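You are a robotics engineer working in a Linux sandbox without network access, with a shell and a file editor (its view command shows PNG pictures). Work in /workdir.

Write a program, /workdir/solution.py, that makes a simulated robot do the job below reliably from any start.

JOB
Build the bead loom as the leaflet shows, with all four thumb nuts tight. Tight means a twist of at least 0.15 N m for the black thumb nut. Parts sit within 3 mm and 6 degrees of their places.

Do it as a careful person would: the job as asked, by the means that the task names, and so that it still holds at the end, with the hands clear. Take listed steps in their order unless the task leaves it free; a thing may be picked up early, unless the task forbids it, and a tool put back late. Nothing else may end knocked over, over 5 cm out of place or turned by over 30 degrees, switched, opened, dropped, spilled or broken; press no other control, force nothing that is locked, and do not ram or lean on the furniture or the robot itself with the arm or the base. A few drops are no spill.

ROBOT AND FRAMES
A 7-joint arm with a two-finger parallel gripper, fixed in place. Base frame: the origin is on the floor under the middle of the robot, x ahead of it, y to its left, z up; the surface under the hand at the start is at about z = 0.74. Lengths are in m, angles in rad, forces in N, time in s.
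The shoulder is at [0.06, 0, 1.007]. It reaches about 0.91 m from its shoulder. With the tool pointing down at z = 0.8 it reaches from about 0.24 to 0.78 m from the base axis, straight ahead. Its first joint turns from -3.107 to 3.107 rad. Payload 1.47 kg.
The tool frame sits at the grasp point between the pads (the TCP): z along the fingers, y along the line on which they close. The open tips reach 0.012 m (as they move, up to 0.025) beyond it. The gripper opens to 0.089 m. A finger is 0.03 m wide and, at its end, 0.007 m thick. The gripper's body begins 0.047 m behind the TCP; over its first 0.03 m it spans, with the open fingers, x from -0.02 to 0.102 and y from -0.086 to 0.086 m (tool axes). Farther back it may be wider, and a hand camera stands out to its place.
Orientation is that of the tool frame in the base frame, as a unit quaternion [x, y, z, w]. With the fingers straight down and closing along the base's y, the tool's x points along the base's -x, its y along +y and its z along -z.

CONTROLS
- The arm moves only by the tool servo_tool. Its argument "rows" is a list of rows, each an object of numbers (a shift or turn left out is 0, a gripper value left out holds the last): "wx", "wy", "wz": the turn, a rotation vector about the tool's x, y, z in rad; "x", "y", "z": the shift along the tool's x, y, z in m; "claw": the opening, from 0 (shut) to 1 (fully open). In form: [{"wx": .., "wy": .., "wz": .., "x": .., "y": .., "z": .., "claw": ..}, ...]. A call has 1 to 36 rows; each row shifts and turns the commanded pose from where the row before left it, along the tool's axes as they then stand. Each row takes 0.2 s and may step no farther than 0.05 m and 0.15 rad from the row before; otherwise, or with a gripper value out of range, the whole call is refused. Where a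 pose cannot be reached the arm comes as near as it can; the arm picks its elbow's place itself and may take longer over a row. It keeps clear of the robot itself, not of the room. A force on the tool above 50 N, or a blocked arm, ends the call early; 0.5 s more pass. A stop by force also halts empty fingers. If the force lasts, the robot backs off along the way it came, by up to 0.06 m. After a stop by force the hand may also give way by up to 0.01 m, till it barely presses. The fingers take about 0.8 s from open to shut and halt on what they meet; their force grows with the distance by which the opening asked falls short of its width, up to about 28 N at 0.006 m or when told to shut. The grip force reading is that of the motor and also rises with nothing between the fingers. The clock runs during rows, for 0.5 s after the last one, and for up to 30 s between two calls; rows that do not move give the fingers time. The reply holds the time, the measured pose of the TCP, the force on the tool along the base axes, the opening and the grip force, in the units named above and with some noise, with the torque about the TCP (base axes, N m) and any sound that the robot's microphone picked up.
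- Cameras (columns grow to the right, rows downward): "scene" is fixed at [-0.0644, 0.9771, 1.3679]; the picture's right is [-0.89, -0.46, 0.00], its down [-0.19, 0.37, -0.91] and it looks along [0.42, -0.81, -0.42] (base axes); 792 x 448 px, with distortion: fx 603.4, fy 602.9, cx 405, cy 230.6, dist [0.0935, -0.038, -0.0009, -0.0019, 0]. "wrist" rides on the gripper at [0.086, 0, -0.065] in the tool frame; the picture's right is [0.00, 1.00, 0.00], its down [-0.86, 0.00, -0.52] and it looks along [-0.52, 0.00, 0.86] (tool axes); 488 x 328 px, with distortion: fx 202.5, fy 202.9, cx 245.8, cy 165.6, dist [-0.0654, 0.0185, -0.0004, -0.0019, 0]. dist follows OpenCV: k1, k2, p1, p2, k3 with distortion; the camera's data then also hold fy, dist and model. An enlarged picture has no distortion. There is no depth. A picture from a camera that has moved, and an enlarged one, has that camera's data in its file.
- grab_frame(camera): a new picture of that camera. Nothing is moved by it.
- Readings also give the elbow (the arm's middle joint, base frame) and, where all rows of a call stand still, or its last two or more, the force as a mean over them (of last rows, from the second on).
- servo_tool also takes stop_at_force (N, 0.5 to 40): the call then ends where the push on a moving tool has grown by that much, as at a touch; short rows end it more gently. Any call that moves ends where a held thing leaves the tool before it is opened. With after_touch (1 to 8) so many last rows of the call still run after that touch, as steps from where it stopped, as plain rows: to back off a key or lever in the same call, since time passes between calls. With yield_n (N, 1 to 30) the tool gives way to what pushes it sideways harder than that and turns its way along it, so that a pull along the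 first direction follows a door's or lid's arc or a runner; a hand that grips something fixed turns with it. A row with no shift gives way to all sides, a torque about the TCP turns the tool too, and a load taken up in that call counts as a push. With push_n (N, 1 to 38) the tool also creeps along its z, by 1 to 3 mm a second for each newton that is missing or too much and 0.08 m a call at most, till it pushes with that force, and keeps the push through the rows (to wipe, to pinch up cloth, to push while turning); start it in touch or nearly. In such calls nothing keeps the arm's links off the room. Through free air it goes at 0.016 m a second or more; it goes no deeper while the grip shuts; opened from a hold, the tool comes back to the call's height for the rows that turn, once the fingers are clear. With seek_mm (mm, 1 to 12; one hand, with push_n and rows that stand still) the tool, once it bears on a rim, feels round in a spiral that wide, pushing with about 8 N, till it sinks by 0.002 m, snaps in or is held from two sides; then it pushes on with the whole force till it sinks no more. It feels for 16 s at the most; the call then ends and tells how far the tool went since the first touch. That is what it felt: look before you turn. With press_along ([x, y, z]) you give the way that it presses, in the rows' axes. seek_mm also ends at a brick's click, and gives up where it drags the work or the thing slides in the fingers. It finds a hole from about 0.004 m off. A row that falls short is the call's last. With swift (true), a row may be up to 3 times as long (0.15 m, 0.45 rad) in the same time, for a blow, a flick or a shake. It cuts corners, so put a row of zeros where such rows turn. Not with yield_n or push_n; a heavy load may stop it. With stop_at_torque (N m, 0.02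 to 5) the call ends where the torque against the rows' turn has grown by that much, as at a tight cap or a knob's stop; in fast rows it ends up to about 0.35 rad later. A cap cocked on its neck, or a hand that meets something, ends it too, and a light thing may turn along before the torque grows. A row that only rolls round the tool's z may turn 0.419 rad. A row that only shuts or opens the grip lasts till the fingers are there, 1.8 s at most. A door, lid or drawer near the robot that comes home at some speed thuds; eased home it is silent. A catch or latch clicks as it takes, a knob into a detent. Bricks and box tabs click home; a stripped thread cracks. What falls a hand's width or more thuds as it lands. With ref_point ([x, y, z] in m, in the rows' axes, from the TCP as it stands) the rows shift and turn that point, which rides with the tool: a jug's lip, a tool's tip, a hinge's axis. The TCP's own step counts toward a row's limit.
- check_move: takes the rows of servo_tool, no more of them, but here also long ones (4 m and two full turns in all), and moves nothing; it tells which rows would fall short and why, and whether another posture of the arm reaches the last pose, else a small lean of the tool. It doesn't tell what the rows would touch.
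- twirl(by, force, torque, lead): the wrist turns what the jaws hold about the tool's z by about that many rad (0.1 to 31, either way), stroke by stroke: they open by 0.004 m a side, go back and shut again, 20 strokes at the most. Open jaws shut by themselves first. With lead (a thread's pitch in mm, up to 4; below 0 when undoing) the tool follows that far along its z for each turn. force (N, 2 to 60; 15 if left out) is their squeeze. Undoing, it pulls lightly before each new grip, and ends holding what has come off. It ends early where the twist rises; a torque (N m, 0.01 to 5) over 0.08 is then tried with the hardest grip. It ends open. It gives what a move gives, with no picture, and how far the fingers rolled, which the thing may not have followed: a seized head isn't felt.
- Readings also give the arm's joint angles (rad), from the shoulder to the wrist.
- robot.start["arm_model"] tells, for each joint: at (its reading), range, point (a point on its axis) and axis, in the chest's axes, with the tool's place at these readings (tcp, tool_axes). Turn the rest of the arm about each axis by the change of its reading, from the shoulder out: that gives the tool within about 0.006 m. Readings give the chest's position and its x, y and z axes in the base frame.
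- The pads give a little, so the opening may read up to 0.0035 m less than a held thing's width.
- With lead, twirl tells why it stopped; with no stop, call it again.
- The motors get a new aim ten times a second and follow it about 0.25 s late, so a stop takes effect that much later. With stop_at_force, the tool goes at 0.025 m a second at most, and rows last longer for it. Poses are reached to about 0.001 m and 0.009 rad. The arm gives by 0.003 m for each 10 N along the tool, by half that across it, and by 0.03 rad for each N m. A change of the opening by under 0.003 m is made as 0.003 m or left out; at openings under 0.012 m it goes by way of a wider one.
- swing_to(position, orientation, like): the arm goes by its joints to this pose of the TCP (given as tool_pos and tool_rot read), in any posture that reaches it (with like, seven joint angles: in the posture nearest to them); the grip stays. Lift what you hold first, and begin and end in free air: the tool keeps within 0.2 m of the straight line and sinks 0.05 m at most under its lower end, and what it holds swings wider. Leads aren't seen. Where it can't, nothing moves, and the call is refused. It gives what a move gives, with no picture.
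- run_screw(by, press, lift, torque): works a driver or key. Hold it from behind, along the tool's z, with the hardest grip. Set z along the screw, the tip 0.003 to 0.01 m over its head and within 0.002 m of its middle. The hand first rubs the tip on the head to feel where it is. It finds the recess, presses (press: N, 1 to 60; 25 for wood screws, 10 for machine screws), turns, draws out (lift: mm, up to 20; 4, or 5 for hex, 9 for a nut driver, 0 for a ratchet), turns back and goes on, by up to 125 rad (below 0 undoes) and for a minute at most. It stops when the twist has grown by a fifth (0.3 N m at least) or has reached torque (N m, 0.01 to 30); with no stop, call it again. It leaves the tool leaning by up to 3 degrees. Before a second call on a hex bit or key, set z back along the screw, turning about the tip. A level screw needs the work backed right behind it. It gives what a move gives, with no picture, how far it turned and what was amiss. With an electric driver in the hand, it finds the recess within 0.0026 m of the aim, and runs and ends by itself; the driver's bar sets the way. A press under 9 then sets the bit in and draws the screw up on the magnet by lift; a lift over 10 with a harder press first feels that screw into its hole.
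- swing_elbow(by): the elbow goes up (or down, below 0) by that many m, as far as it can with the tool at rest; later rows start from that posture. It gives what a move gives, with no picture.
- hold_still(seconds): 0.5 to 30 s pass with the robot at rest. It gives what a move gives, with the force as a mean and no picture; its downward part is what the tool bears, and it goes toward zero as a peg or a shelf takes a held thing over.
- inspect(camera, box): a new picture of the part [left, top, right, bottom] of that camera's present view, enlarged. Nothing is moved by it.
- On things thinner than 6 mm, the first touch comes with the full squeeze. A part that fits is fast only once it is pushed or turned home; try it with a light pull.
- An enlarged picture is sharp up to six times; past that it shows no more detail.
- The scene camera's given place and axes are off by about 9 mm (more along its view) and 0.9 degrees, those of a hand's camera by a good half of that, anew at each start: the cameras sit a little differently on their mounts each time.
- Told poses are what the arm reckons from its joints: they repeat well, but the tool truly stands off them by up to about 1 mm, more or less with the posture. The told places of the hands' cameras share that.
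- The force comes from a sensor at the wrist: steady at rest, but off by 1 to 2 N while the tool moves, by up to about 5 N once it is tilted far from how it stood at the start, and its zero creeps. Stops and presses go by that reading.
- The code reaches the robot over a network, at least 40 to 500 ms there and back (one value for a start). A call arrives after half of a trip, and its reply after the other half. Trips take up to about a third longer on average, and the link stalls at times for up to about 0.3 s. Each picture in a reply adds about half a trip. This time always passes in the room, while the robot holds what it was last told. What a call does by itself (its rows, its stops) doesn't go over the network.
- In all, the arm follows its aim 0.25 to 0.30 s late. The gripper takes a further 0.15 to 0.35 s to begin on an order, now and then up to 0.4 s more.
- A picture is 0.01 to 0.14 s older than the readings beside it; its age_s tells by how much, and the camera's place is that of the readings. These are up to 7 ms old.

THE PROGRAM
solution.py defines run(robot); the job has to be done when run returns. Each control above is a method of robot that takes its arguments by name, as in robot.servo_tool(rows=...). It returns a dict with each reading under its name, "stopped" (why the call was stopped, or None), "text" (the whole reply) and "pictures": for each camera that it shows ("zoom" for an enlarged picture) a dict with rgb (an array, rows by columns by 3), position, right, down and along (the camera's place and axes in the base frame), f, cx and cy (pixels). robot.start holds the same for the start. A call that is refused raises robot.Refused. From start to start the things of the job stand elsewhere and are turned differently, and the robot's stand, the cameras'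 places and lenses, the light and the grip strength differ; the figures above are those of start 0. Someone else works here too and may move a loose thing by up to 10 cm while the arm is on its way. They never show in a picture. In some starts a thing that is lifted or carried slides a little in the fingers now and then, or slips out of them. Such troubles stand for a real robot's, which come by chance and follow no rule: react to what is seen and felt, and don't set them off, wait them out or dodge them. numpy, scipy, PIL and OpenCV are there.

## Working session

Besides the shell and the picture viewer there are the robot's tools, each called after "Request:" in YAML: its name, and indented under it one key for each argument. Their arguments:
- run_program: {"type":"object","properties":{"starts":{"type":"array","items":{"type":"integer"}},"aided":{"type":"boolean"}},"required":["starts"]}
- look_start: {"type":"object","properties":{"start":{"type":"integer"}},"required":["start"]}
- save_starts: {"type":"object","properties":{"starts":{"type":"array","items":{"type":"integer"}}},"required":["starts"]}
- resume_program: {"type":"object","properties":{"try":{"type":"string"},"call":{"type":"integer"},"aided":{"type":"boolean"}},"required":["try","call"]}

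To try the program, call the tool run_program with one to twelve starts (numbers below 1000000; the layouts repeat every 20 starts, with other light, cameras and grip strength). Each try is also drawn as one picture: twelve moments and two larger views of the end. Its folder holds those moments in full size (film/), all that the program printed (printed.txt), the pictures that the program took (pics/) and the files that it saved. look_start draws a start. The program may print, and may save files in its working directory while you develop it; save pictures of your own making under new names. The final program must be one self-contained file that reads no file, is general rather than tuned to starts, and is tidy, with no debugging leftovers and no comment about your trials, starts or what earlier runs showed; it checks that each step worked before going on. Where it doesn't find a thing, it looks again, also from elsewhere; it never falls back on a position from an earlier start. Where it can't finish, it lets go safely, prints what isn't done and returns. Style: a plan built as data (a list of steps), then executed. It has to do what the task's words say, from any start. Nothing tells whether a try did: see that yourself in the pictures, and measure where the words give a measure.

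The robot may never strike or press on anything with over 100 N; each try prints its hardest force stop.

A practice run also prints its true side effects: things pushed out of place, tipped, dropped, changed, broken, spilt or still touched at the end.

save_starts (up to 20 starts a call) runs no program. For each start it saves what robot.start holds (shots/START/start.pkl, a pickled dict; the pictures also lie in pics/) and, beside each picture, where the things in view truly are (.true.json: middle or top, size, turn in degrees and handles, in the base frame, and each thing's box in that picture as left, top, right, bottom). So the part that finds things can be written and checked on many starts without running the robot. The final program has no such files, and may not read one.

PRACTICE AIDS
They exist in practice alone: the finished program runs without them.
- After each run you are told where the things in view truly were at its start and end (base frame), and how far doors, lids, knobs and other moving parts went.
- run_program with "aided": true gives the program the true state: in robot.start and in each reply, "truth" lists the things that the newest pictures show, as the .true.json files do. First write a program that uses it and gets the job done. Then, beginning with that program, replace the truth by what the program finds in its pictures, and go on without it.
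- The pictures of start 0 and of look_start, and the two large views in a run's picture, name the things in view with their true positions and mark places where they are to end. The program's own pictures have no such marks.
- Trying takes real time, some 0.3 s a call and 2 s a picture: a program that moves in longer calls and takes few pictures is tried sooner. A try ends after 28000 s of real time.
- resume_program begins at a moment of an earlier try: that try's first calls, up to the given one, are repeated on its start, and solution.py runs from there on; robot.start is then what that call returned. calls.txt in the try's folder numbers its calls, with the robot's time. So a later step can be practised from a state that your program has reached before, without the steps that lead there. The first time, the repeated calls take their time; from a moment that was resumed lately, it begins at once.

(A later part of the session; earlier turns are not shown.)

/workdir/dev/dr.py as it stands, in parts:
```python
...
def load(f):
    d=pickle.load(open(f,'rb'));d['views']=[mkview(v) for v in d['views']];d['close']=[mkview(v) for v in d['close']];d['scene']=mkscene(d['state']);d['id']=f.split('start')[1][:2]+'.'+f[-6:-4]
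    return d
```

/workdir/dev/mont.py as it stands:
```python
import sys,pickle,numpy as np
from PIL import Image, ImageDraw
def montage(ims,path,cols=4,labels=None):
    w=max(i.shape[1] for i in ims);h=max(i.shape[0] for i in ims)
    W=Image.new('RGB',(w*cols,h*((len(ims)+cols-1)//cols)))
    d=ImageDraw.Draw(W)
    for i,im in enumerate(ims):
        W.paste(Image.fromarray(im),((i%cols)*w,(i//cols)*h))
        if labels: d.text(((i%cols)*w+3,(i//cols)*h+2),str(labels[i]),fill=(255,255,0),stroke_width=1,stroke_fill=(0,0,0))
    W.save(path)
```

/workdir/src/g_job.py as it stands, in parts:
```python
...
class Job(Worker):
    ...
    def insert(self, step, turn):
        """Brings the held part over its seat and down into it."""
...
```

```bash
cd /workdir && ls runs/026_start185/pics | head -10; cat runs/026_start185/pics/$(ls runs/026_start185/pics | grep json | sed -n 30p); ls runs/026_start185/film
```

```text
000_scene.json
000_scene.png
000_wrist.json
000_wrist.png
001_zoom.json
001_zoom.png
006_zoom.json
006_zoom.png
009_zoom.json
009_zoom.png
{"position": [0.7128, 0.1076, 0.9008], "right": [0.6708, -0.7416, 0.0012], "down": [-0.6359, -0.5743, 0.5155], "along": [-0.3817, -0.3466, -0.8568], "f": 515.1, "cx": 248.0, "cy": 138.8, "age_s": 0.036}00_0s.png
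01_52s.png
02_106s.png
03_135s.png
04_175s.png
05_223s.png
06_270s.png
07_335s.png
08_587s.png
09_850s.png
10_1133s.png
11_1373s.png
```

```bash
cd /workdir && sed -n 1515,2047p solution.py
```

```text
CLOSE_VIEWS = [(1.4, 0.6), (0.0, 0.4), (-1.4, 0.6)]


class Mishap(Exception):
    """Something went wrong that another try may mend; near is the place to look at."""

    def __init__(self, what, near=None):
        super().__init__(what)
        self.near = near


class Unfinished(Exception):
    """The job cannot be finished."""


class Worker:
    """Moves the hand about above the table, keeps track of what it holds, and looks at things."""

    def __init__(self, robot):
        self.robot, self.arm, self.scene = robot, Arm(robot), Scene()
        self.planner = Planner(self.arm)
        self.lens = View(robot.start["pictures"]["wrist"])
        self.lens.camera = inv(self.arm.pose) @ self.lens.told
        self.load = self.hold = self.width = None

    def obstacles(self):
        return self.scene.things(self.load)

    def bulk(self, opening=0.0):
        """Points on the hand and on its load, in the tool's frame."""
        hand = hand_shape(round(max(self.arm.opening, opening), 3)).corners
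        return np.vstack([hand, apply(self.hold, self.load.shape.skin)]) if self.load else hand

    def check_load(self, stopped=None):
        if self.load is None:
            return
        if abs(self.arm.opening - self.width + MM) > 3.5 * MM or "left the tool" in (stopped or ""):
            part, self.load = self.load, None
            self.scene.forget(part)
            part.pose = self.arm.pose @ self.hold
            raise Mishap(f"the {part.kind.name} is not in the fingers", part.middle)
        self.load.pose = self.arm.pose @ self.hold

    def go(self, path, **options):
        """Follows a path through free air."""
        stopped = self.arm.follow(path, **options)
        self.check_load(stopped)
        if stopped:
            raise Mishap(stopped, self.arm.pose[:3, 3])

    def rise(self):
        """Goes straight up until the hand and its load clear everything."""
        T = lifted(self.arm.aim, self.bulk(), safe_height(self.obstacles()))
        if T[2, 3] > self.arm.aim[2, 3] + 3 * MM:
            self.go([shifted(self.arm.aim, 3 * MM * Z), T], step=0.015)

    def travel(self, T, opening=None):
        """Goes to T, or to the place above it that clears everything, over all that stands on the table."""
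        self.rise()
        things, bulk = self.obstacles(), self.bulk(opening or 0.0)
        hand = hand_shape(round(max(self.arm.opening, opening or 0.0), 3))
        end = lifted(T, bulk, safe_height(things))
        if not self.planner.reachable(end, 0):
            raise Mishap("the place is out of reach")
        path = self.planner.route(end, hand, bulk, things)
        self.go(path, step=0.024 if self.load else 0.048, opening=opening)
        if self.load is None:
            self.arm.square_up()

    def go_home(self):
        """Swings the empty hand, from high up, to a place before the bed."""
        arm = self.arm
        arm.follow([shifted(arm.aim, max(0.0, HOME_HEIGHT - arm.aim[2, 3]) * Z)], step=0.024)
        home = arm.from_polar([arm.bearing(self.scene.bed.middle), 0.38, HOME_HEIGHT, 0, 0, 0])
        arm.swing(home, arm.posture(home))

    def lower(self, T, slow_at=(), force=4.0):
        """Goes down to T, in short rows near the given heights above it; tells whether it touched something."""
        heights = [self.arm.aim[2, 3] - T[2, 3]]
        while heights[-1] > 0:
            near = any(-3.5 * MM < heights[-1] - height < 7 * MM for height in slow_at)
            heights.append(max(0.0, heights[-1] - (1.5 if near else 5) * MM))
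        stopped = self.arm.follow([shifted(T, height * Z) for height in heights], stop_at_force=force)
        self.check_load(stopped)
        return stopped is not None

    def snap(self, points=None, zoom=1.55):
        """A picture by the hand's camera: enlarged round these points, or of the part above the fingers."""
        size = self.lens.size
        middle = size * (0.5, 0.0)
        if points is not None:
            pixels = self.lens.project(apply(inv(self.arm.pose), points))
            middle = (pixels.min(0) + pixels.max(0)) / 2
            zoom = np.clip(min(size / (np.ptp(pixels, axis=0) + 40)), 1, zoom)
        corner = np.clip(middle - size / zoom / 2, 0, size - size / zoom)
        reply = self.robot.inspect(camera="wrist", box=[*map(float, corner), *map(float, corner + size / zoom)])
        fingers = Thing(Kind("hand", hand_shape(round(self.arm.opening, 3), whole=False)), self.arm.pose)
        return View(reply["pictures"]["zoom"], self.scene.mount, self.scene.cast, [fingers])

    def overview(self):
        height, width = self.robot.start["pictures"]["scene"]["rgb"].shape[:2]
        return View(self.robot.inspect(camera="scene", box=[0, 0, width, height])["pictures"]["zoom"])

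    def fly_over(self, reach, height, spread):
        """Three views of the whole table from high above everything, so far apart in bearing."""
        arm, views = self.arm, []
        self.go_home()
        for bearing in arm.bearing(self.scene.bed.middle) + np.array([-spread, 0, spread]):
            self.go(arm.arc(arm.polar(arm.aim), np.array([bearing, reach, height, 0, -0.6, 0])), opening=FULL_OPENING)
            views.append(self.snap(zoom=1))
        return views

    def look_at(self, target, roll, slant, radius=None):
        """A list with a wide view of the target, or a close one of this radius; empty if the arm cannot get there."""
        T = self.planner.viewpoint(target, self.obstacles(), roll, slant, 0.22 if radius else 0.29, [self.bulk()])
        if T is None:
            return []
        self.travel(T, None if self.load else FULL_OPENING)
        return [self.snap(target + radius * np.vstack([np.eye(3), -np.eye(3)]), 2.6) if radius else self.snap()]

    def look_round(self, target, angles=SEARCH_VIEWS, radius=None):
        return [view for roll, slant in angles for view in self.look_at(target, roll, slant, radius)]

    def bed_stops(self):
        """Targets, rolls and slants for views of the bed from all round."""
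        left = self.scene.frame()[:3, 1]
        return [(apply(self.scene.bed.pose, BED_TOP / 2 * Z) + shift * left, *angles) for shift, *angles in BED_VIEWS]

    def find_bed(self):
        if not self.scene.relocate(self.scene.bed, self.look_round(self.scene.bed.middle)):
            raise Mishap("the bed cannot be made out")

    def tour(self, roll=0.0, slant=0.15):
        """Views of both trays, of the table between them and of the bed from all round."""
        away, left, _, middle = self.scene.frame()[:3].T
        first, second = sorted((tray.middle for tray in self.scene.trays), key=lambda point: -point @ left)
        half = [(first + 0.05 * away, roll, slant), (first - 0.06 * away, roll, slant),
                (middle - 0.09 * away + 0.09 * left, roll, slant)]
        rest = [(middle - 0.09 * away - 0.09 * left, roll, slant), (second - 0.06 * away, roll, slant),
                (second + 0.05 * away, roll, slant)]
        return [view for stop in half + self.bed_stops() + rest for view in self.look_at(*stop)]

    def survey(self):
        """Finds the fixtures, calibrates the hand's camera on the bed, and finds the parts.

        The fixed camera only tells which way to turn; all else comes from the hand's camera.
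        """
        scene = self.scene
        scene.spot_bed([self.overview()])
        for *lookout, roll in LOOKOUTS:
            with contextlib.suppress(Mishap):
                if not scene.sketch(self.fly_over(*lookout)):
                    continue
                views = self.tour(roll)
                if scene.calibrate(views):
                    scene.find_laid_out(views)
                    return self.tell_reels_apart()
        raise Unfinished("the bed, the trays and the leaflet cannot be made out")

    def tell_reels_apart(self):
        """Looks at each reel from the side, where its thread shows."""
        for reel in self.scene.loose(REEL):
            views = self.look_at(reel.middle, 1.0, 0.7, 2 * reel.shape.radius)
            reel.redness = max(reel.redness, redness(reel, views, self.scene.things(reel)))

    def sweeps(self, near):
        """Sets of wide views with the area that they cover: round a place, if one is given, then everywhere."""
        area = self.scene.area(0.008, beyond=0.1)
        if near is not None:
            yield self.look_round(self.scene.on_floor(near)), area[np.linalg.norm((area - near)[:, :2], axis=1) < 0.22]
        for angles in SEARCH_VIEWS:
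            yield self.tour(*angles), area

    def check_suspects(self, kind, views, area, checked):
        """Looks closely at the places where the views seem to show a missing part, save those already checked."""
        scene = self.scene
        for score, suspect in scene.suspects(kind, views, area)[:6]:
            known = scene.parts + [part for _, part in checked]
            new = all(part.kind is not kind or norm(part.middle - suspect.middle) > 0.015 for part in known)
            if new and score > LIKELY / 2 and kind in scene.lacking():
                close = self.look_round(suspect.middle, CLOSE_VIEWS, 1.2 * kind.shape.radius)
                close += nearest_views(views, suspect.middle, 3 - len(close))
                scene.track_round(close, suspect.middle)
                checked.append(scene.identify(suspect, close))
                scene.adopt(checked[-1:], LIKELY)

    def search(self, wanted, near=None):
        """Looks round a place where something went wrong, and on till all parts of the wanted kind are known."""
        scene, checked = self.scene, []
        for views, area in self.sweeps(near) if near is not None or wanted in scene.lacking() else ():
            scene.relocate_all(views)
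            scene.drop_missing(views, area)
            for kind in scene.lacking():
                self.check_suspects(kind, views, area, checked)
            if wanted not in scene.lacking():
                return
        if not scene.loose(wanted):
            scene.adopt([(score, part) for score, part in checked if part.kind is wanted], LIKELY / 2)

    def find_anew(self, part):
        self.scene.forget(part)
        self.search(part.kind, part.middle)


# ---------------------------------------------------------------- the job

TRIES = 20
SLACK = 2.5  # mm that a part may be off its seat
RED = 0.4  # the hue that parts red thread from white
HELD = (2 * MM, 1.5 * MM, 0.5 * MM, 0.006, 0.02, 0.006)
SLID = (4 * MM, 1.5 * MM, 4 * MM, 0.02, 0.2, 0.02)
SEATED = (0.8 * MM, 0.8 * MM, 0.6 * MM, 0.01, 0.01, 0.02)
ASKEW = (3 * MM, 3 * MM, 3 * MM, 0.05, 0.05, 0.05)
SLIDES = [pose((x * MM, 0, z * MM), swing * Y)
          for x in (0, -4, 4) for z in range(0, 40, 5) for swing in (0, -0.15, 0.15, -0.35, 0.35)]


class Job(Worker):
    """Carries out the steps of the plan."""

    def __init__(self, robot):
        super().__init__(robot)
        self.tight = set()

    # ------------------------------------------------------------ choosing

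    def candidates(self, step):
        """The loose parts that suit the step, those on the bed and near its seat first."""
        scene, seat = self.scene, self.scene.seat(step)[:3, 3]
        parts = sorted(scene.loose(step.kind), key=lambda part: (part not in scene.strays(), norm(part.middle - seat)))
        if step.kind is REEL and len(parts) > 1:
            return [max(parts, key=lambda part: part.redness if step.red else -part.redness)]
        if step.kind is REEL and REEL in scene.lacking():
            return [part for part in parts if (part.redness > RED) == step.red]
        return parts

    def claim(self, step):
        """Counts a loose part as fitted if it sits on the step's seat; tells whether one does."""
        for part in self.candidates(step):
            aside, above, angle = misfit(part, self.scene.seat(step))
            if max(aside, abs(above)) < SLACK * MM and angle < 0.085 and (step in self.tight or not step.thread):
                part.step = step
                return True
        return False

    def choose(self, step):
        """The part to take next, its move or None, and whether that move ends on the step's seat."""
        scene, parts = self.scene, self.candidates(step)
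        if not parts:
            raise Unfinished(f"the {step.kind.name} cannot be found")
        for stray in scene.strays():
            move = stray.kind is not step.kind and self.planner.clear_away(stray, scene)
            if move:
                return stray, move, False
        for part in parts:
            move, final = self.planner.advance(part, scene.seat(step), scene)
            if move:
                return part, move, final
        return parts[0], None, False

    # ------------------------------------------------------------ taking and letting go

    def take(self, part, move):
        """Looks at the part once more and grips it."""
        arm, scene, grip = self.arm, self.scene, move.grip
        turn, planned = inv(part.pose) @ move.pick.pose, Thing(part.kind, part.pose)
        self.travel(move.pick.pose @ grip.pose, move.pick.opening)
        view = self.snap(part.skin, 2.6)
        score = scene.follow_part(part, [view]) if nearest_views([view], part.middle, 1) else 1.0
        if score < LIKELY / 2:
            scene.forget(part)
            raise Mishap(f"the {part.kind.name} is not where it was", part.middle)
        tool, hand = part.pose @ turn @ grip.pose, hand_shape(move.pick.opening)
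        if clearance(hand, tool, scene.things(part)) < 2 * MM:
            scene.track_round([view], part.middle, touched=False)
        moved = norm(part.middle - planned.middle) > 4 * MM or norm(rotvec(inv(planned.pose) @ part.pose)) > 0.45
        if moved or clearance(hand, tool, scene.things(part)) < 0:
            raise Mishap(f"the {part.kind.name} has moved")
        self.go([shifted(tool, (arm.aim[2, 3] - tool[2, 3] - 4 * MM) * Z)], trust=1.0)
        if self.lower(tool) and arm.pose[2, 3] > tool[2, 3] + 2 * MM:
            raise Mishap(f"the hand met something on its way to the {part.kind.name}", part.middle)
        arm.grip(0)
        error = inv(tool) @ arm.pose
        self.load, self.width = part, grip.width
        self.hold = inv(grip.pose @ pose(error[:3, 3] * (1, 0, 1), rotvec(error) * Y))
        self.check_load()

    def release(self, opening):
        self.load = None
        self.arm.grip(opening)
        self.arm.aim = self.arm.pose
        self.rise()

    def set_down(self, move):
        """Brings the held part to a free place and lets it go where it touches."""
        part, place = self.load, move.place.pose
        self.travel(place @ inv(self.hold))
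        self.sight_load(self.snap(part.skin, 2.3))
        self.go([shifted(place @ inv(self.hold), 0.012 * Z)], step=0.005, stop_at_force=8)
        self.lower(shifted(place @ inv(self.hold), -6 * MM * Z), [6 * MM], force=3.0)
        self.release(move.place.opening)
        self.find_anew(part)

    def dislodge(self, part):
        """Pushes or draws a part that cannot be gripped a little way into the open."""
        tug = self.planner.tug(part, self.scene)
        if tug:
            self.travel(tug.start, 0.0)
            self.go([shifted(tug.start, 0.02 * Z)], step=0.005, trust=1.0, stop_at_force=4)
            if self.lower(shifted(tug.start, -2 * MM * Z * tug.on_top), [2 * MM], force=3.0):
                self.arm.drag(tug.shift)
            else:
                self.arm.follow([shifted(tug.start, tug.shift)], step=0.003, stop_at_force=8)
                self.arm.follow([shifted(self.arm.aim, -3 * MM * unit(tug.shift))])
            self.rise()
        self.find_anew(part)

    # ------------------------------------------------------------ fitting

    def sight_load(self, view):
        """Measures how the part sits in the fingers: about as it was taken, or else slid down and swung."""
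        def oddness(change):
            slide = apply(change, pads[:3, 3]) - pads[:3, 3]
            fall = max(0.0, -slide[2])
            return 0.05 + min(12 * fall, 0.16) + 40 * norm(slide + fall * Z) + 0.3 * norm(rotvec(change))

        part, tool = self.load, self.arm.pose
        pads = tool @ pose((tip_reach(self.width) - 6 * MM) * Z)
        depth = 6 * MM - apply(inv(pads), part.skin)[:, 2].min()
        T, share = fit(part.shape, part.pose, [view], HELD, pivot=pads)
        found = [(share, T)]
        for slide in [slide for slide in SLIDES if share < 0.85 and slide[2, 3] < depth]:
            T, share = fit(part.shape, pads @ slide @ inv(pads) @ part.pose, [view], SLID, pivot=pads)
            found.append((share - oddness(T @ inv(part.pose)), T))
        share, T = best_of(found)
        if share > 0.35:
            part.pose, self.hold = T, inv(tool) @ T

    def sight(self, step, touched=True):
        """Measures the held part and the bed under it in one picture; tells whether the bed was made out."""
        scene, part = self.scene, self.load
        seat = scene.seat(step)[:3, 3]
        view = self.snap(np.vstack([part.skin, seat + grid(0.02, 0.02)]), 2.3)
        self.sight_load(view)
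        tracked = scene.track(scene.bed, [view], seat, touched)
        return tracked

    def height(self, step, part=None):
        """How far the part, by default the held one, is above its seat, in mm."""
        return misfit(part or self.load, self.scene.seat(step))[1] / MM

    def bear_down(self, step, force):
        """Lowers the held part straight toward its seat until that takes this force."""
        below = 4 + force
        marks = [(mark + below) * MM for mark in (*step.rims, step.thread, self.height(step))]
        self.lower(shifted(self.arm.aim, -marks[-1] * Z), marks, force)

    def push_home(self, step):
        """Pushes the held part down, feeling round for its guide where it is stuck; tells whether it got in."""
        entered = (step.rims[-1] + step.thread) / 2
        self.bear_down(step, 4.0)
        for _ in range(3):
            if self.height(step) > step.thread + 1.2:
                self.bear_down(step, step.push)
            stuck = self.height(step)
            if stuck < entered:
                break
            self.check_load(self.arm.seek())
            self.bear_down(step, 3.0)
            if self.height(step) > stuck - 1.5:
                break
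        return -6 < self.height(step) < entered

    def insert(self, step, turn):
        """Brings the held part over its seat and down into it."""
        def goal(T):
            return self.scene.seat(step) @ T @ turn @ inv(self.hold)

        def above(height):
            return shifted(goal(np.eye(4)), height * MM * Z)

        for _ in range(3):
            self.travel(above(0))
            if not self.sight(step):
                self.find_bed()
                self.travel(above(0))
            centred = above((self.arm.aim - above(2))[2, 3] / MM)
            self.go([centred, above(step.rims[0] + 10)], step=0.005, stop_at_force=8)
            self.sight(step, touched=False)
            first, *rest = [goal(T) for T in step.way_in] or [above(step.rims[0] + 6), above(step.rims[0] + 5)]
            self.go([first], trust=1.0)
            self.check_load(self.arm.follow(rest, stop_at_force=15))
            if self.push_home(step):
                return
        raise Mishap(f"the {step.kind.name} does not go into its place")

    def straddle(self, tool):
        """Has the fingers round the nut at this pose, with the arm square; tells whether they got down there."""
        arm = self.arm
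        tilted = norm(rotvec(inv(tool) @ arm.pose) * (1, 1, 0.1)) > 0.04
        if tilted or norm((tool - arm.pose)[:3, 3]) > 4 * MM or abs(arm.joints[2]) > 0.8:
            self.release(max(self.width, NUT_WIDTH) + 0.012)
            self.travel(tool)
            self.lower(tool)
        return arm.pose[2, 3] < tool[2, 3] + 4 * MM

    def tighten(self, step):
        """Runs the nut down, with the wrist unwound between the runs; tells whether the twist asked for was reached."""
        part, arm = self.load, self.arm
        on_stud = pose(np.r_[part.middle[:2], part.middle[2] - part.shape.middle[2]])
        upright = on_stud @ from_above(5.5) @ pose(-tip_reach(NUT_WIDTH) * Z)
        tool = self.planner.turning_pose(upright, self.scene.leaflet)
        for _ in range(6):
            if not self.straddle(tool):
                break
            self.load = None
            stopped = arm.screw(NUT_TORQUE) or ""
            if "torque" in stopped:
                self.tight.add(step)
            if "torque" in stopped or "nothing" in stopped:
                break
            tool = shifted(tool, (arm.pose - tool)[2, 3] * Z)
            arm.grip(NUT_WIDTH + 0.014)
            self.go(arm.arc(arm.polar(arm.aim, arm.joints[6]), arm.polar(tool)), stop_at_force=15)
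        return step in self.tight

    def seated(self, part, views):
        """Whether the views show the part on its seat."""
        others, seat = self.scene.around(part.middle, part), self.scene.seat(part.step)
        T, share = fit(part.shape, part.pose, views, SEATED, others, (5, 3, 2))
        raised = [shifted(part.pose, height * MM * Z) for height in (0, 4, 8)]
        free, free_share = best_fit(part.shape, raised, views, ASKEW, others, enough=1.0)
        aside, above, angle = misfit(Thing(part.kind, free), seat)
        within = np.hypot(aside, above) < 3 * MM and angle < 0.1
        return share > max(0.45, free_share - 0.1) or (within and free_share > 0.5)

    def fit_part(self, step, part, move):
        """Takes the part, fits it, and checks by feel and by sight that it is home."""
        scene = self.scene
        turn = inv(scene.seat(step)) @ move.place.pose
        aside, above, angle = misfit(part, scene.seat(step))
        engaged = aside < 2 * MM and above < (step.rims[-1] - 1) * MM and angle < 0.08
        self.tight.discard(step)
        self.take(part, move)
        if not (engaged and self.push_home(step) and self.height(step) < step.thread + SLACK):
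            self.insert(step, turn)
        home = self.tighten(step) if step.thread else self.height(step) < SLACK
        part.pose, part.step = scene.seat(step) @ turn, step
        self.release(max(move.place.opening, self.arm.opening))
        roll = self.arm.roll(self.arm.pose)
        views = [self.snap(np.vstack([part.skin, scene.seat(step)[:3, 3] + grid(0.02, 0.02)]), 2.3),
                 *self.look_at(part.middle, roll - np.copysign(1.4, roll), 0.6, part.shape.radius + 0.02)]
        scene.track(scene.bed, views, scene.seat(step)[:3, 3])
        if not (home and self.seated(part, views)):
            raise Mishap(f"the {part.kind.name} may not be seated", part.middle)

    # ------------------------------------------------------------ the plan

    def free_hand(self):
        """Sets down what the hand holds, as gently as it can, opens it and lifts it clear."""
        part = self.load
        with contextlib.suppress(Mishap):
            if part:
                self.rise()
                for spot in self.scene.free_spots(part)[:1]:
                    self.travel(shifted(self.arm.aim, (spot - part.middle) * (1, 1, 0)))
        with contextlib.suppress(Mishap):
            if self.load:
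                self.lower(shifted(self.arm.aim, (TABLE - 5 * MM - part.skin[:, 2].min()) * Z))
                self.scene.forget(part)
        with contextlib.suppress(Mishap):
            self.release(self.arm.opening + 8 * MM)

    def recover(self, mishap):
        """Frees the hand after a mishap; returns the place that needs a look, if any."""
        part = self.load
        self.free_hand()
        if self.arm.tangled():
            self.go_home()
        return part.middle if part else mishap.near

    def carry_out(self, step):
        trouble = None
        for _ in range(TRIES):
            try:
                self.search(step.kind, self.recover(trouble) if trouble else None)
                trouble = None
                if self.claim(step):
                    return
                part, move, final = self.choose(step)
                if final:
                    return self.fit_part(step, part, move)
                if move:
                    self.take(part, move)
                    self.set_down(move)
                else:
                    self.dislodge(part)
            except Mishap as mishap:
                self.scene.reopen(step)
                trouble = mishap
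        raise Unfinished(f"{step.name}: {trouble or 'too many tries'}")

    def review(self):
        """Looks the loom over, and reopens the steps whose parts are not on their seats."""
        scene = self.scene
        views = [view for stop in self.bed_stops() for view in self.look_at(*stop)]
        scene.relocate(scene.bed, views)
        uppermost = [part for part in scene.fitted() if part.kind not in (POST, PIN)]
        for part in [part for part in uppermost if not self.seated(part, nearest_views(views, part.middle, 3))]:
            self.find_anew(part)
            self.claim(part.step)

    def build(self):
        self.survey()
        for _ in range(3):
            for step in self.scene.open_steps():
                self.carry_out(step)
            with contextlib.suppress(Mishap):
                self.review()
            if not self.scene.open_steps():
                return


def run(robot):
    job = Job(robot)
    try:
        job.build()
    except (Mishap, Unfinished, robot.Refused) as reason:
        print("Stopped:", reason)
        with contextlib.suppress(Mishap, robot.Refused):
            job.free_hand()
    left = [step.name for step in job.scene.open_steps()]
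    print("Not done: " + ", ".join(left) if left else "The loom is built.")
```

```bash
cd /workdir && sed -n 1505,1516p solution.py; sed -n 655,682p solution.py; cat > dev/seq.py <<'E'
import sys,glob,json,numpy as np
for d in sorted(glob.glob(f'/workdir/runs/{sys.argv[1]}_start*')):
    F=sorted(glob.glob(d+'/pics/*_zoom.json'),key=lambda f:int(f.split('/')[-1].split('_')[0]))
    J=[json.load(open(f)) for f in F]
    fw=J[5]['f']
    s=''
    for f,j in zip(F,J):
        r=j['f']/fw*1.55
        s+= 'W' if abs(r-1.55)<0.01 else 's' if abs(r-2.3)<0.02 else 'T' if abs(r-2.6)<0.02 else '.'
    print(d[-3:],s)
E
python dev/seq.py 026
```

```text
# ---------------------------------------------------------------- moving and looking

HOME_HEIGHT = 1.04
# Reach, height and spread of the views from high up, and the roll of the tour that follows them.
LOOKOUTS = [(0.45, 1.1, 0.3, 0.0), (0.4, 1.15, 0.6, 0.6), (0.5, 1.07, 0.9, -0.6)]
# Roll and slant of the hand's camera; for the bed, after a shift to the left.
BED_VIEWS = [(-0.06, -1.9, 0.25), (0.04, -1.3, 0.65), (0.0, 0.0, -0.25), (-0.04, 1.3, 0.65), (0.06, 1.9, 0.25)]
SEARCH_VIEWS = [(-1.3, 0.5), (0.0, 0.1), (1.3, 0.5)]
CLOSE_VIEWS = [(1.4, 0.6), (0.0, 0.4), (-1.4, 0.6)]

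INTO_SLOT = [corner_first(0, 4, 16), *(corner_first(1.1 * np.sin(1.5 * i), 4, 12 - 0.45 * i) for i in range(14)),
             *(corner_first(0, short, 6) for short in (4, 2.5, 1, -0.5, -2, -3.5, -3.5)),
             *(corner_first(0, -3.5, 6 - 0.4 * i, 0.075 - 0.015 * i) for i in range(1, 6))]
KINDS = [POST, ROLLER, NUT, COMB, PIN, REEL]
NUT_WIDTH, NUT_TORQUE = 24 * MM, 0.25
PLAN = [
    *(Step(f"post {i}", POST, at_mm(141 * end, 40 * side, 12, np.pi * (end < 0)), (55, 6))
      for i, (end, side) in enumerate(CORNERS, 1)),
    *(Step(f"roller {i}", ROLLER, at_mm(134 * end, 0, 44.6, QUARTER) @ pose(turn=QUARTER * Y), (23, 16), push=5)
      for i, end in enumerate(ENDS, 1)),
    *(Step(f"thumb nut {i}", NUT, at_mm(148 * end, 40 * side, 57), (10,), push=6, thread=5.5)
      for i, (end, side) in enumerate(CORNERS, 1)),
    *(Step(f"comb {i}", COMB, at_mm(95 * end, 0, 8), (10, 6), push=10, way_in=INTO_SLOT)
      for i, end in enumerate(ENDS, 1)),
    *(Step(f"pin {i}", PIN, at_mm(35 * end, 50, 6), (12,), push=10) for i, end in enumerate(ENDS, 1)),
    Step("red reel", REEL, at_mm(-35, 50, 18), (45,), push=5, red=True),
    Step("white reel", REEL, at_mm(35, 50, 18), (45,), push=5),
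]


# ---------------------------------------------------------------- the arm

FULL_OPENING = 0.089
LEAST_ELBOW_BEND, LEAST_WRIST_BEND = 0.5, 0.3
MOST_FOREARM_TWIST = 1.6
CAMERA_OUTWARD = np.diag([1.0, -1.0, -1.0])


185 ....WWWWWWWWWWW...............................s......................W.......WWW.....W......................WWWWW
186 ....WWWWWWWWWWW.................................WWW.........................W....W......................WWWWWWWW......
187 ....WWWWWWWWWWW......................................WWW.........................W......................WWWWW
188 ....WWWWWWWWWWW...............................sWWW.s................................................s..WWWWW
189 ....WWWWWWWWWWW..................................................................................WWWWW
190 ....WWWWWWWWWWW......................................................W....W......................WWWWWWWW...WWW...WWW...
191 ....WWWWWWWWWWW................................................................s.................WWWWW
192 ....WWWWWWWWWWW......................................................W...........................WWWWWWWW.ss
193 ....WWWWWWWWWWW.................................WWW.....................................................WWWWW
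194 ....WWWWWWWWWWW......................................................W....W......................WWWWW
195 ....WWWWWWWWWWW.............WWW........................WWW....WWW.........................W...........................WWWWW
196 ....WWWWWWWWWWW............................................WWW...............W...........................WWWWW
```

```bash
cd /workdir && cat > dev/events.py <<'E'
import sys,glob,json,re,cv2,numpy as np
sys.path.insert(0,'/workdir/dev')
from mont import montage
ims=[];L=[]
for d in sorted(glob.glob(f'/workdir/runs/{sys.argv[1]}_start*')):
    F=sorted(glob.glob(d+'/pics/*_zoom.json'),key=lambda f:int(f.split('/')[-1].split('_')[0]))
    J=[json.load(open(f)) for f in F]
    fw=J[5]['f']
    s=''.join('W' if abs(j['f']/fw-1)<0.006 else '.' for j in J)
    for m in re.finditer('W{3,}',s):
        if m.start()<16 or len(m.group())>3: continue
        if m.start()>s.rfind('WWWWW'): continue
        i=m.start()
        for k in (i-2,i-1,i+1,i+3):
            ims.append(cv2.imread(F[k][:-5]+'.png')[...,::-1].copy());L.append(d[-3:]+' #'+F[k].split('/')[-1][:3])
print(len(ims)//4)
h=20
montage(ims[:h],'/workdir/pics/ev1.png',4,labels=L[:h])
montage(ims[h:],'/workdir/pics/ev2.png',4,labels=L[h:])
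E
python dev/events.py 026
```

```text
9
```

View /workdir/pics/ev1.png

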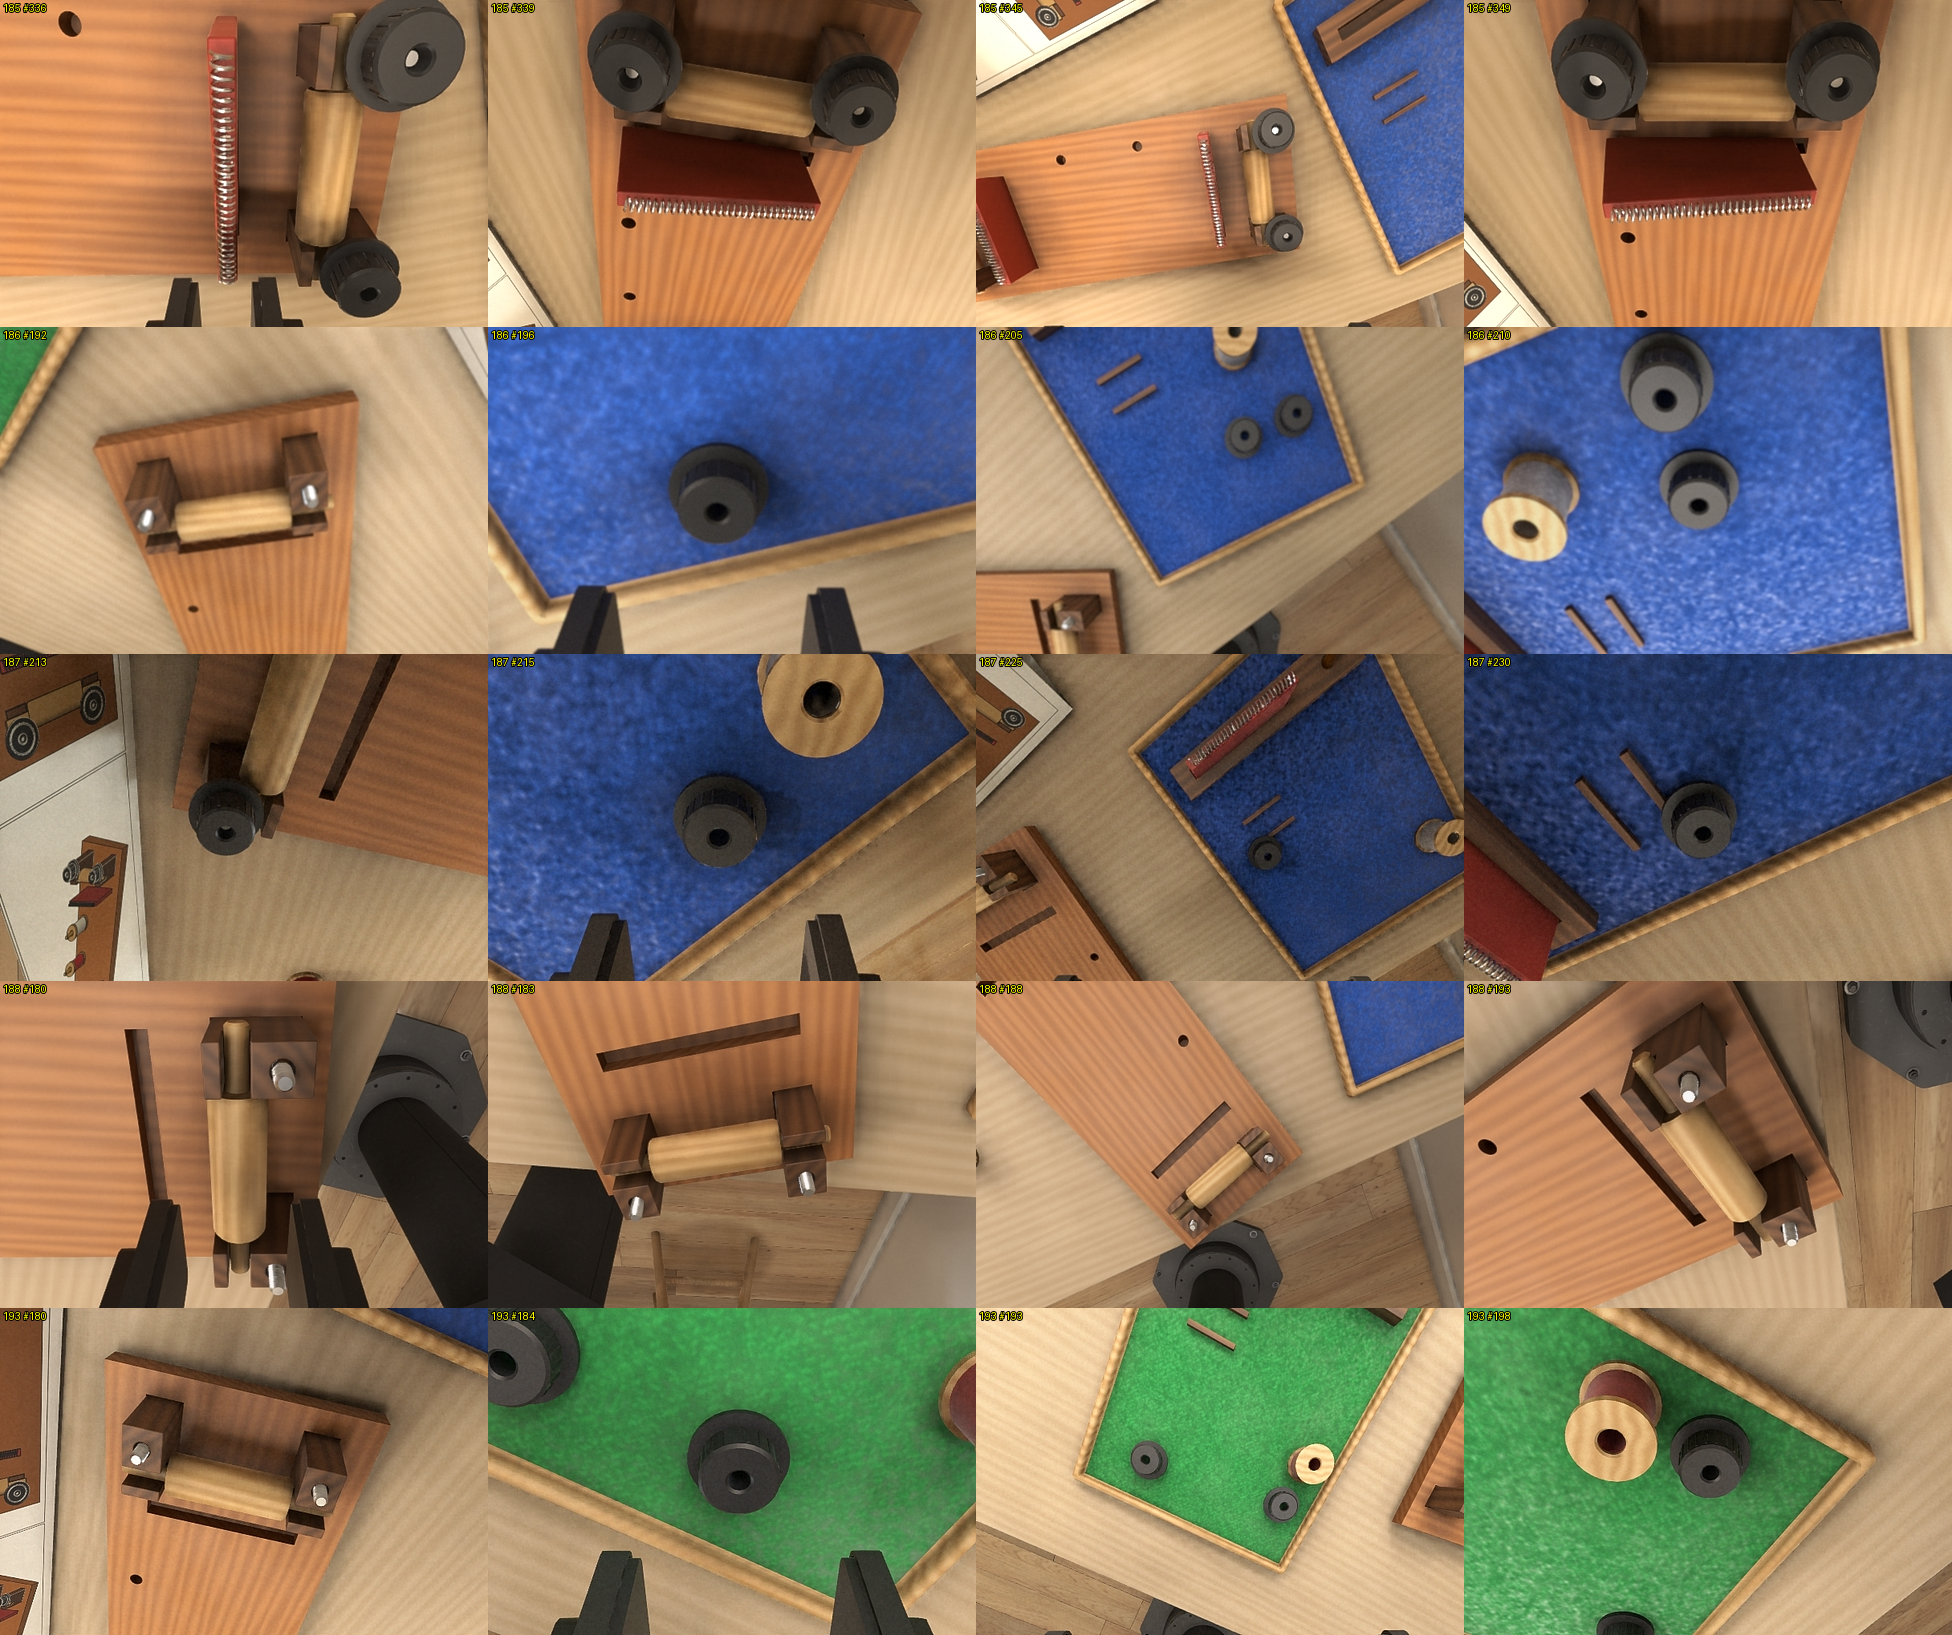

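View /workdir/pics/ev2.png

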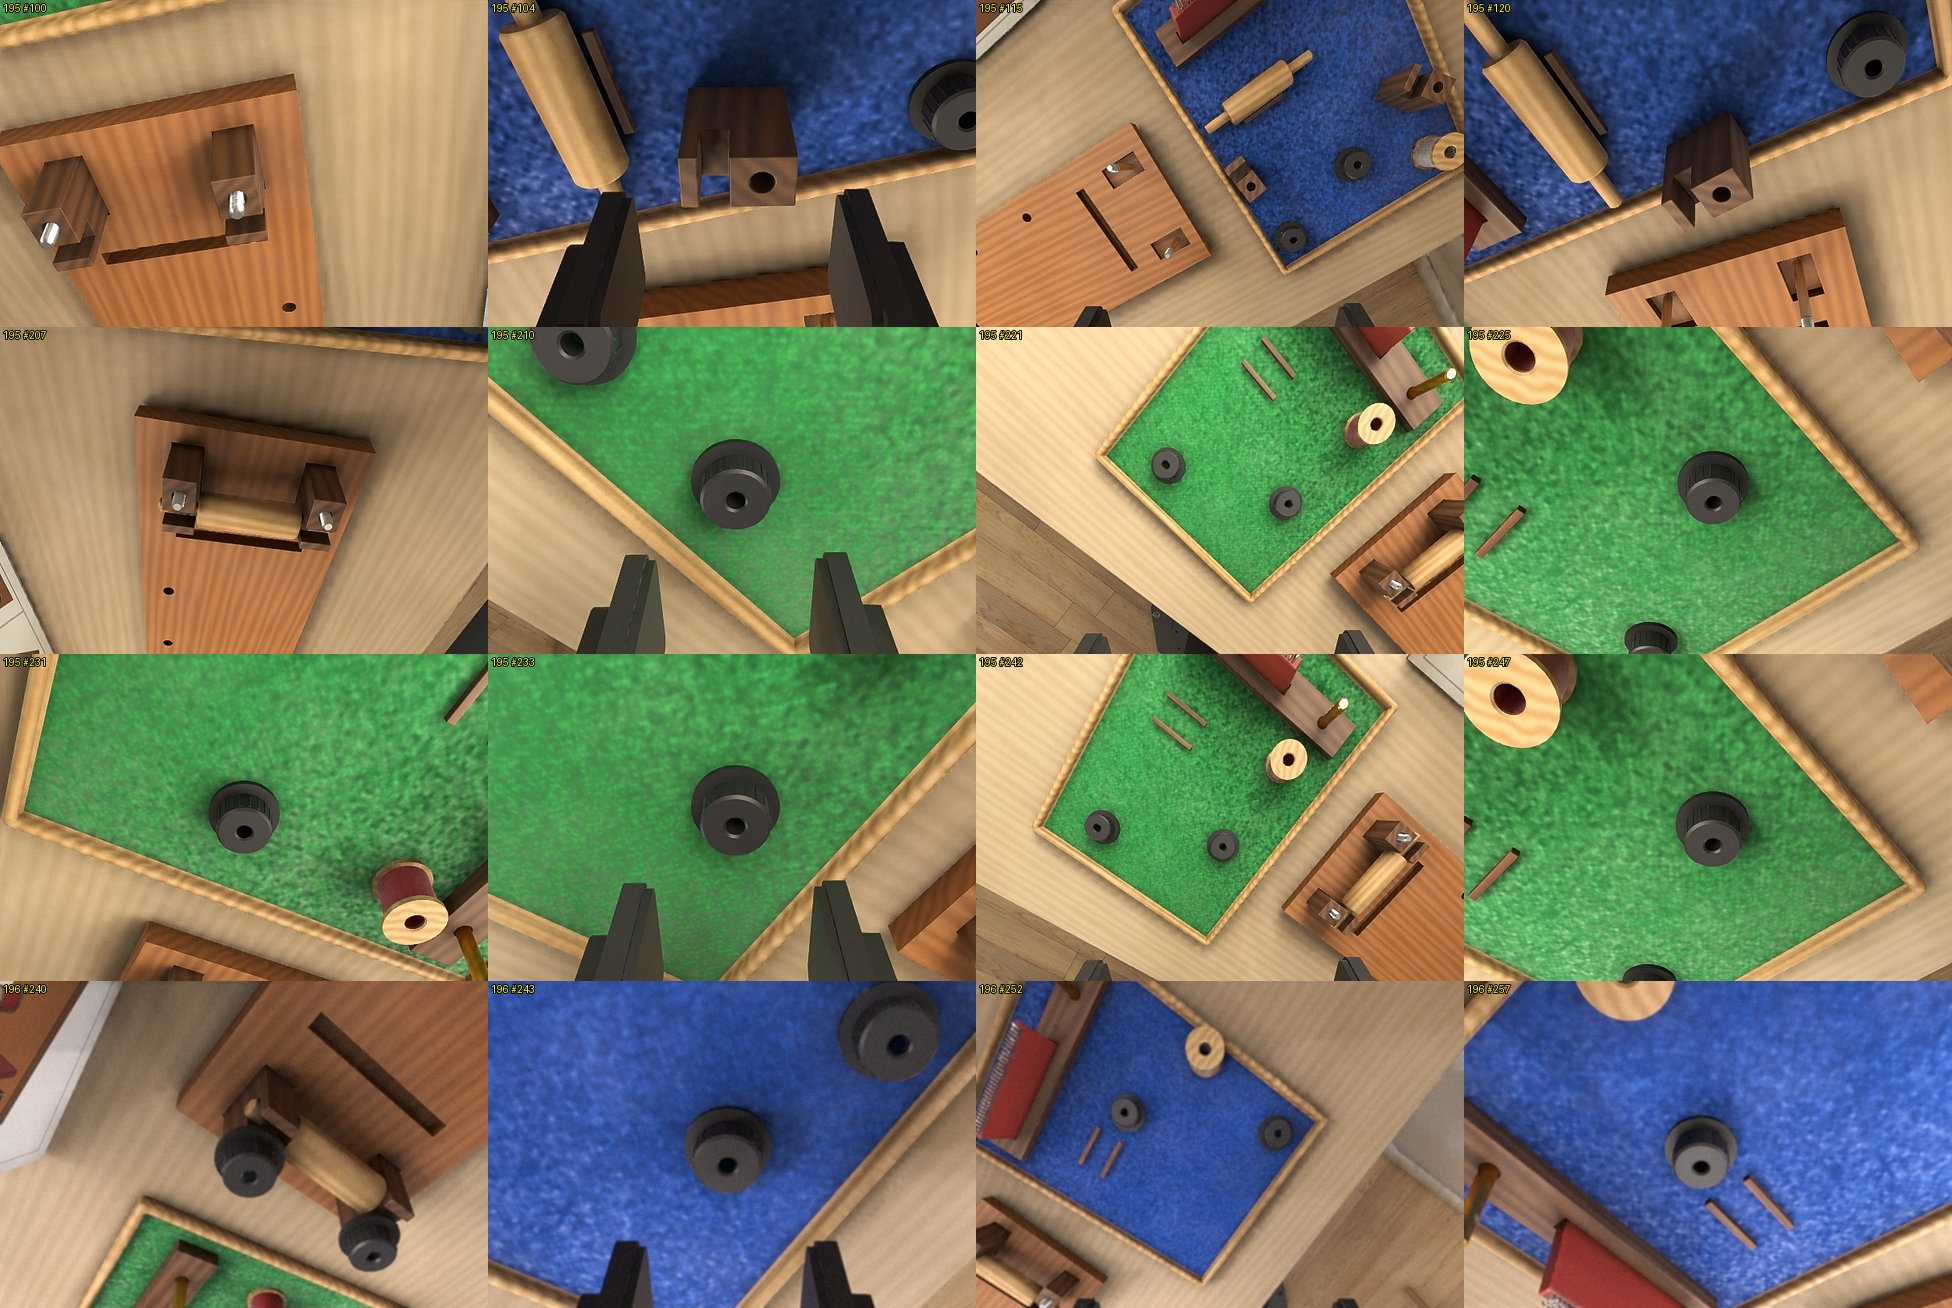

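```bash
cd /workdir && cat > dev/after.py <<'E'
import sys,glob,json,re,cv2,numpy as np
sys.path.insert(0,'/workdir/dev')
from mont import montage
ims=[];L=[]
for st in sys.argv[2:]:
    d=f'/workdir/runs/{sys.argv[1]}_start{st}'
    F=sorted(glob.glob(d+'/pics/*_zoom.json'),key=lambda f:int(f.split('/')[-1].split('_')[0]))
    J=[json.load(open(f)) for f in F]
    fw=J[5]['f']
    s=''.join('W' if abs(j['f']/fw-1)<0.006 else '.' for j in J)
    i=s.find('WWWWW',20)
    for k in range(i+5,len(F)):
        if s[k]=='.':
            ims.append(cv2.imread(F[k][:-5]+'.png')[...,::-1].copy());L.append(st+' #'+F[k].split('/')[-1][:3])
montage(ims,'/workdir/pics/af.png',3,labels=L)
E
python dev/after.py 026 186 190 192; ls dev
```

```text
after.py
base.py
coarse.py
d1.py
d10.py
d11.py
d12.py
d13.py
d2.py
d3.py
d4.py
d5.py
d6.py
d7.py
d8.py
d9.py
dr.py
dropfound.pkl
dropref.pkl
e1.py
e2.py
e3.py
ed.py
endm.py
events.py
fake.py
final_v7.py
final_v8.py
he6.pkl
he6b.pkl
hooks.py
hs.py
k1.py
k2.py
lg.py
lib.py
lint.py
m1.py
m2.py
m3.pkl
m3.py
m4.py
m5.py
m6.py
m7.py
m8.py
mem.py
mj.py
mm.py
mont.py
p1.py
p1b.py
p2.py
p3.py
p4.py
p5.py
p6.py
q1.py
q2.py
q3.py
q4.py
q5.py
q6.py
ref.pkl
s1.py
s2.py
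s3.py
seq.py
src_v1
src_v2
src_v3
src_v4
src_v5
src_v6
src_v7
src_v8
sum.py
sv.py
t1.py
t2.py
top.py
v1.py
v2.py
v3.py
v4.py
v5.py
v6.py
vis0.py
x_drops.py
x_fly.py
x_gap.py
x_slips.py
x_slips2.py
x_smoke.py
x_subset.py
```

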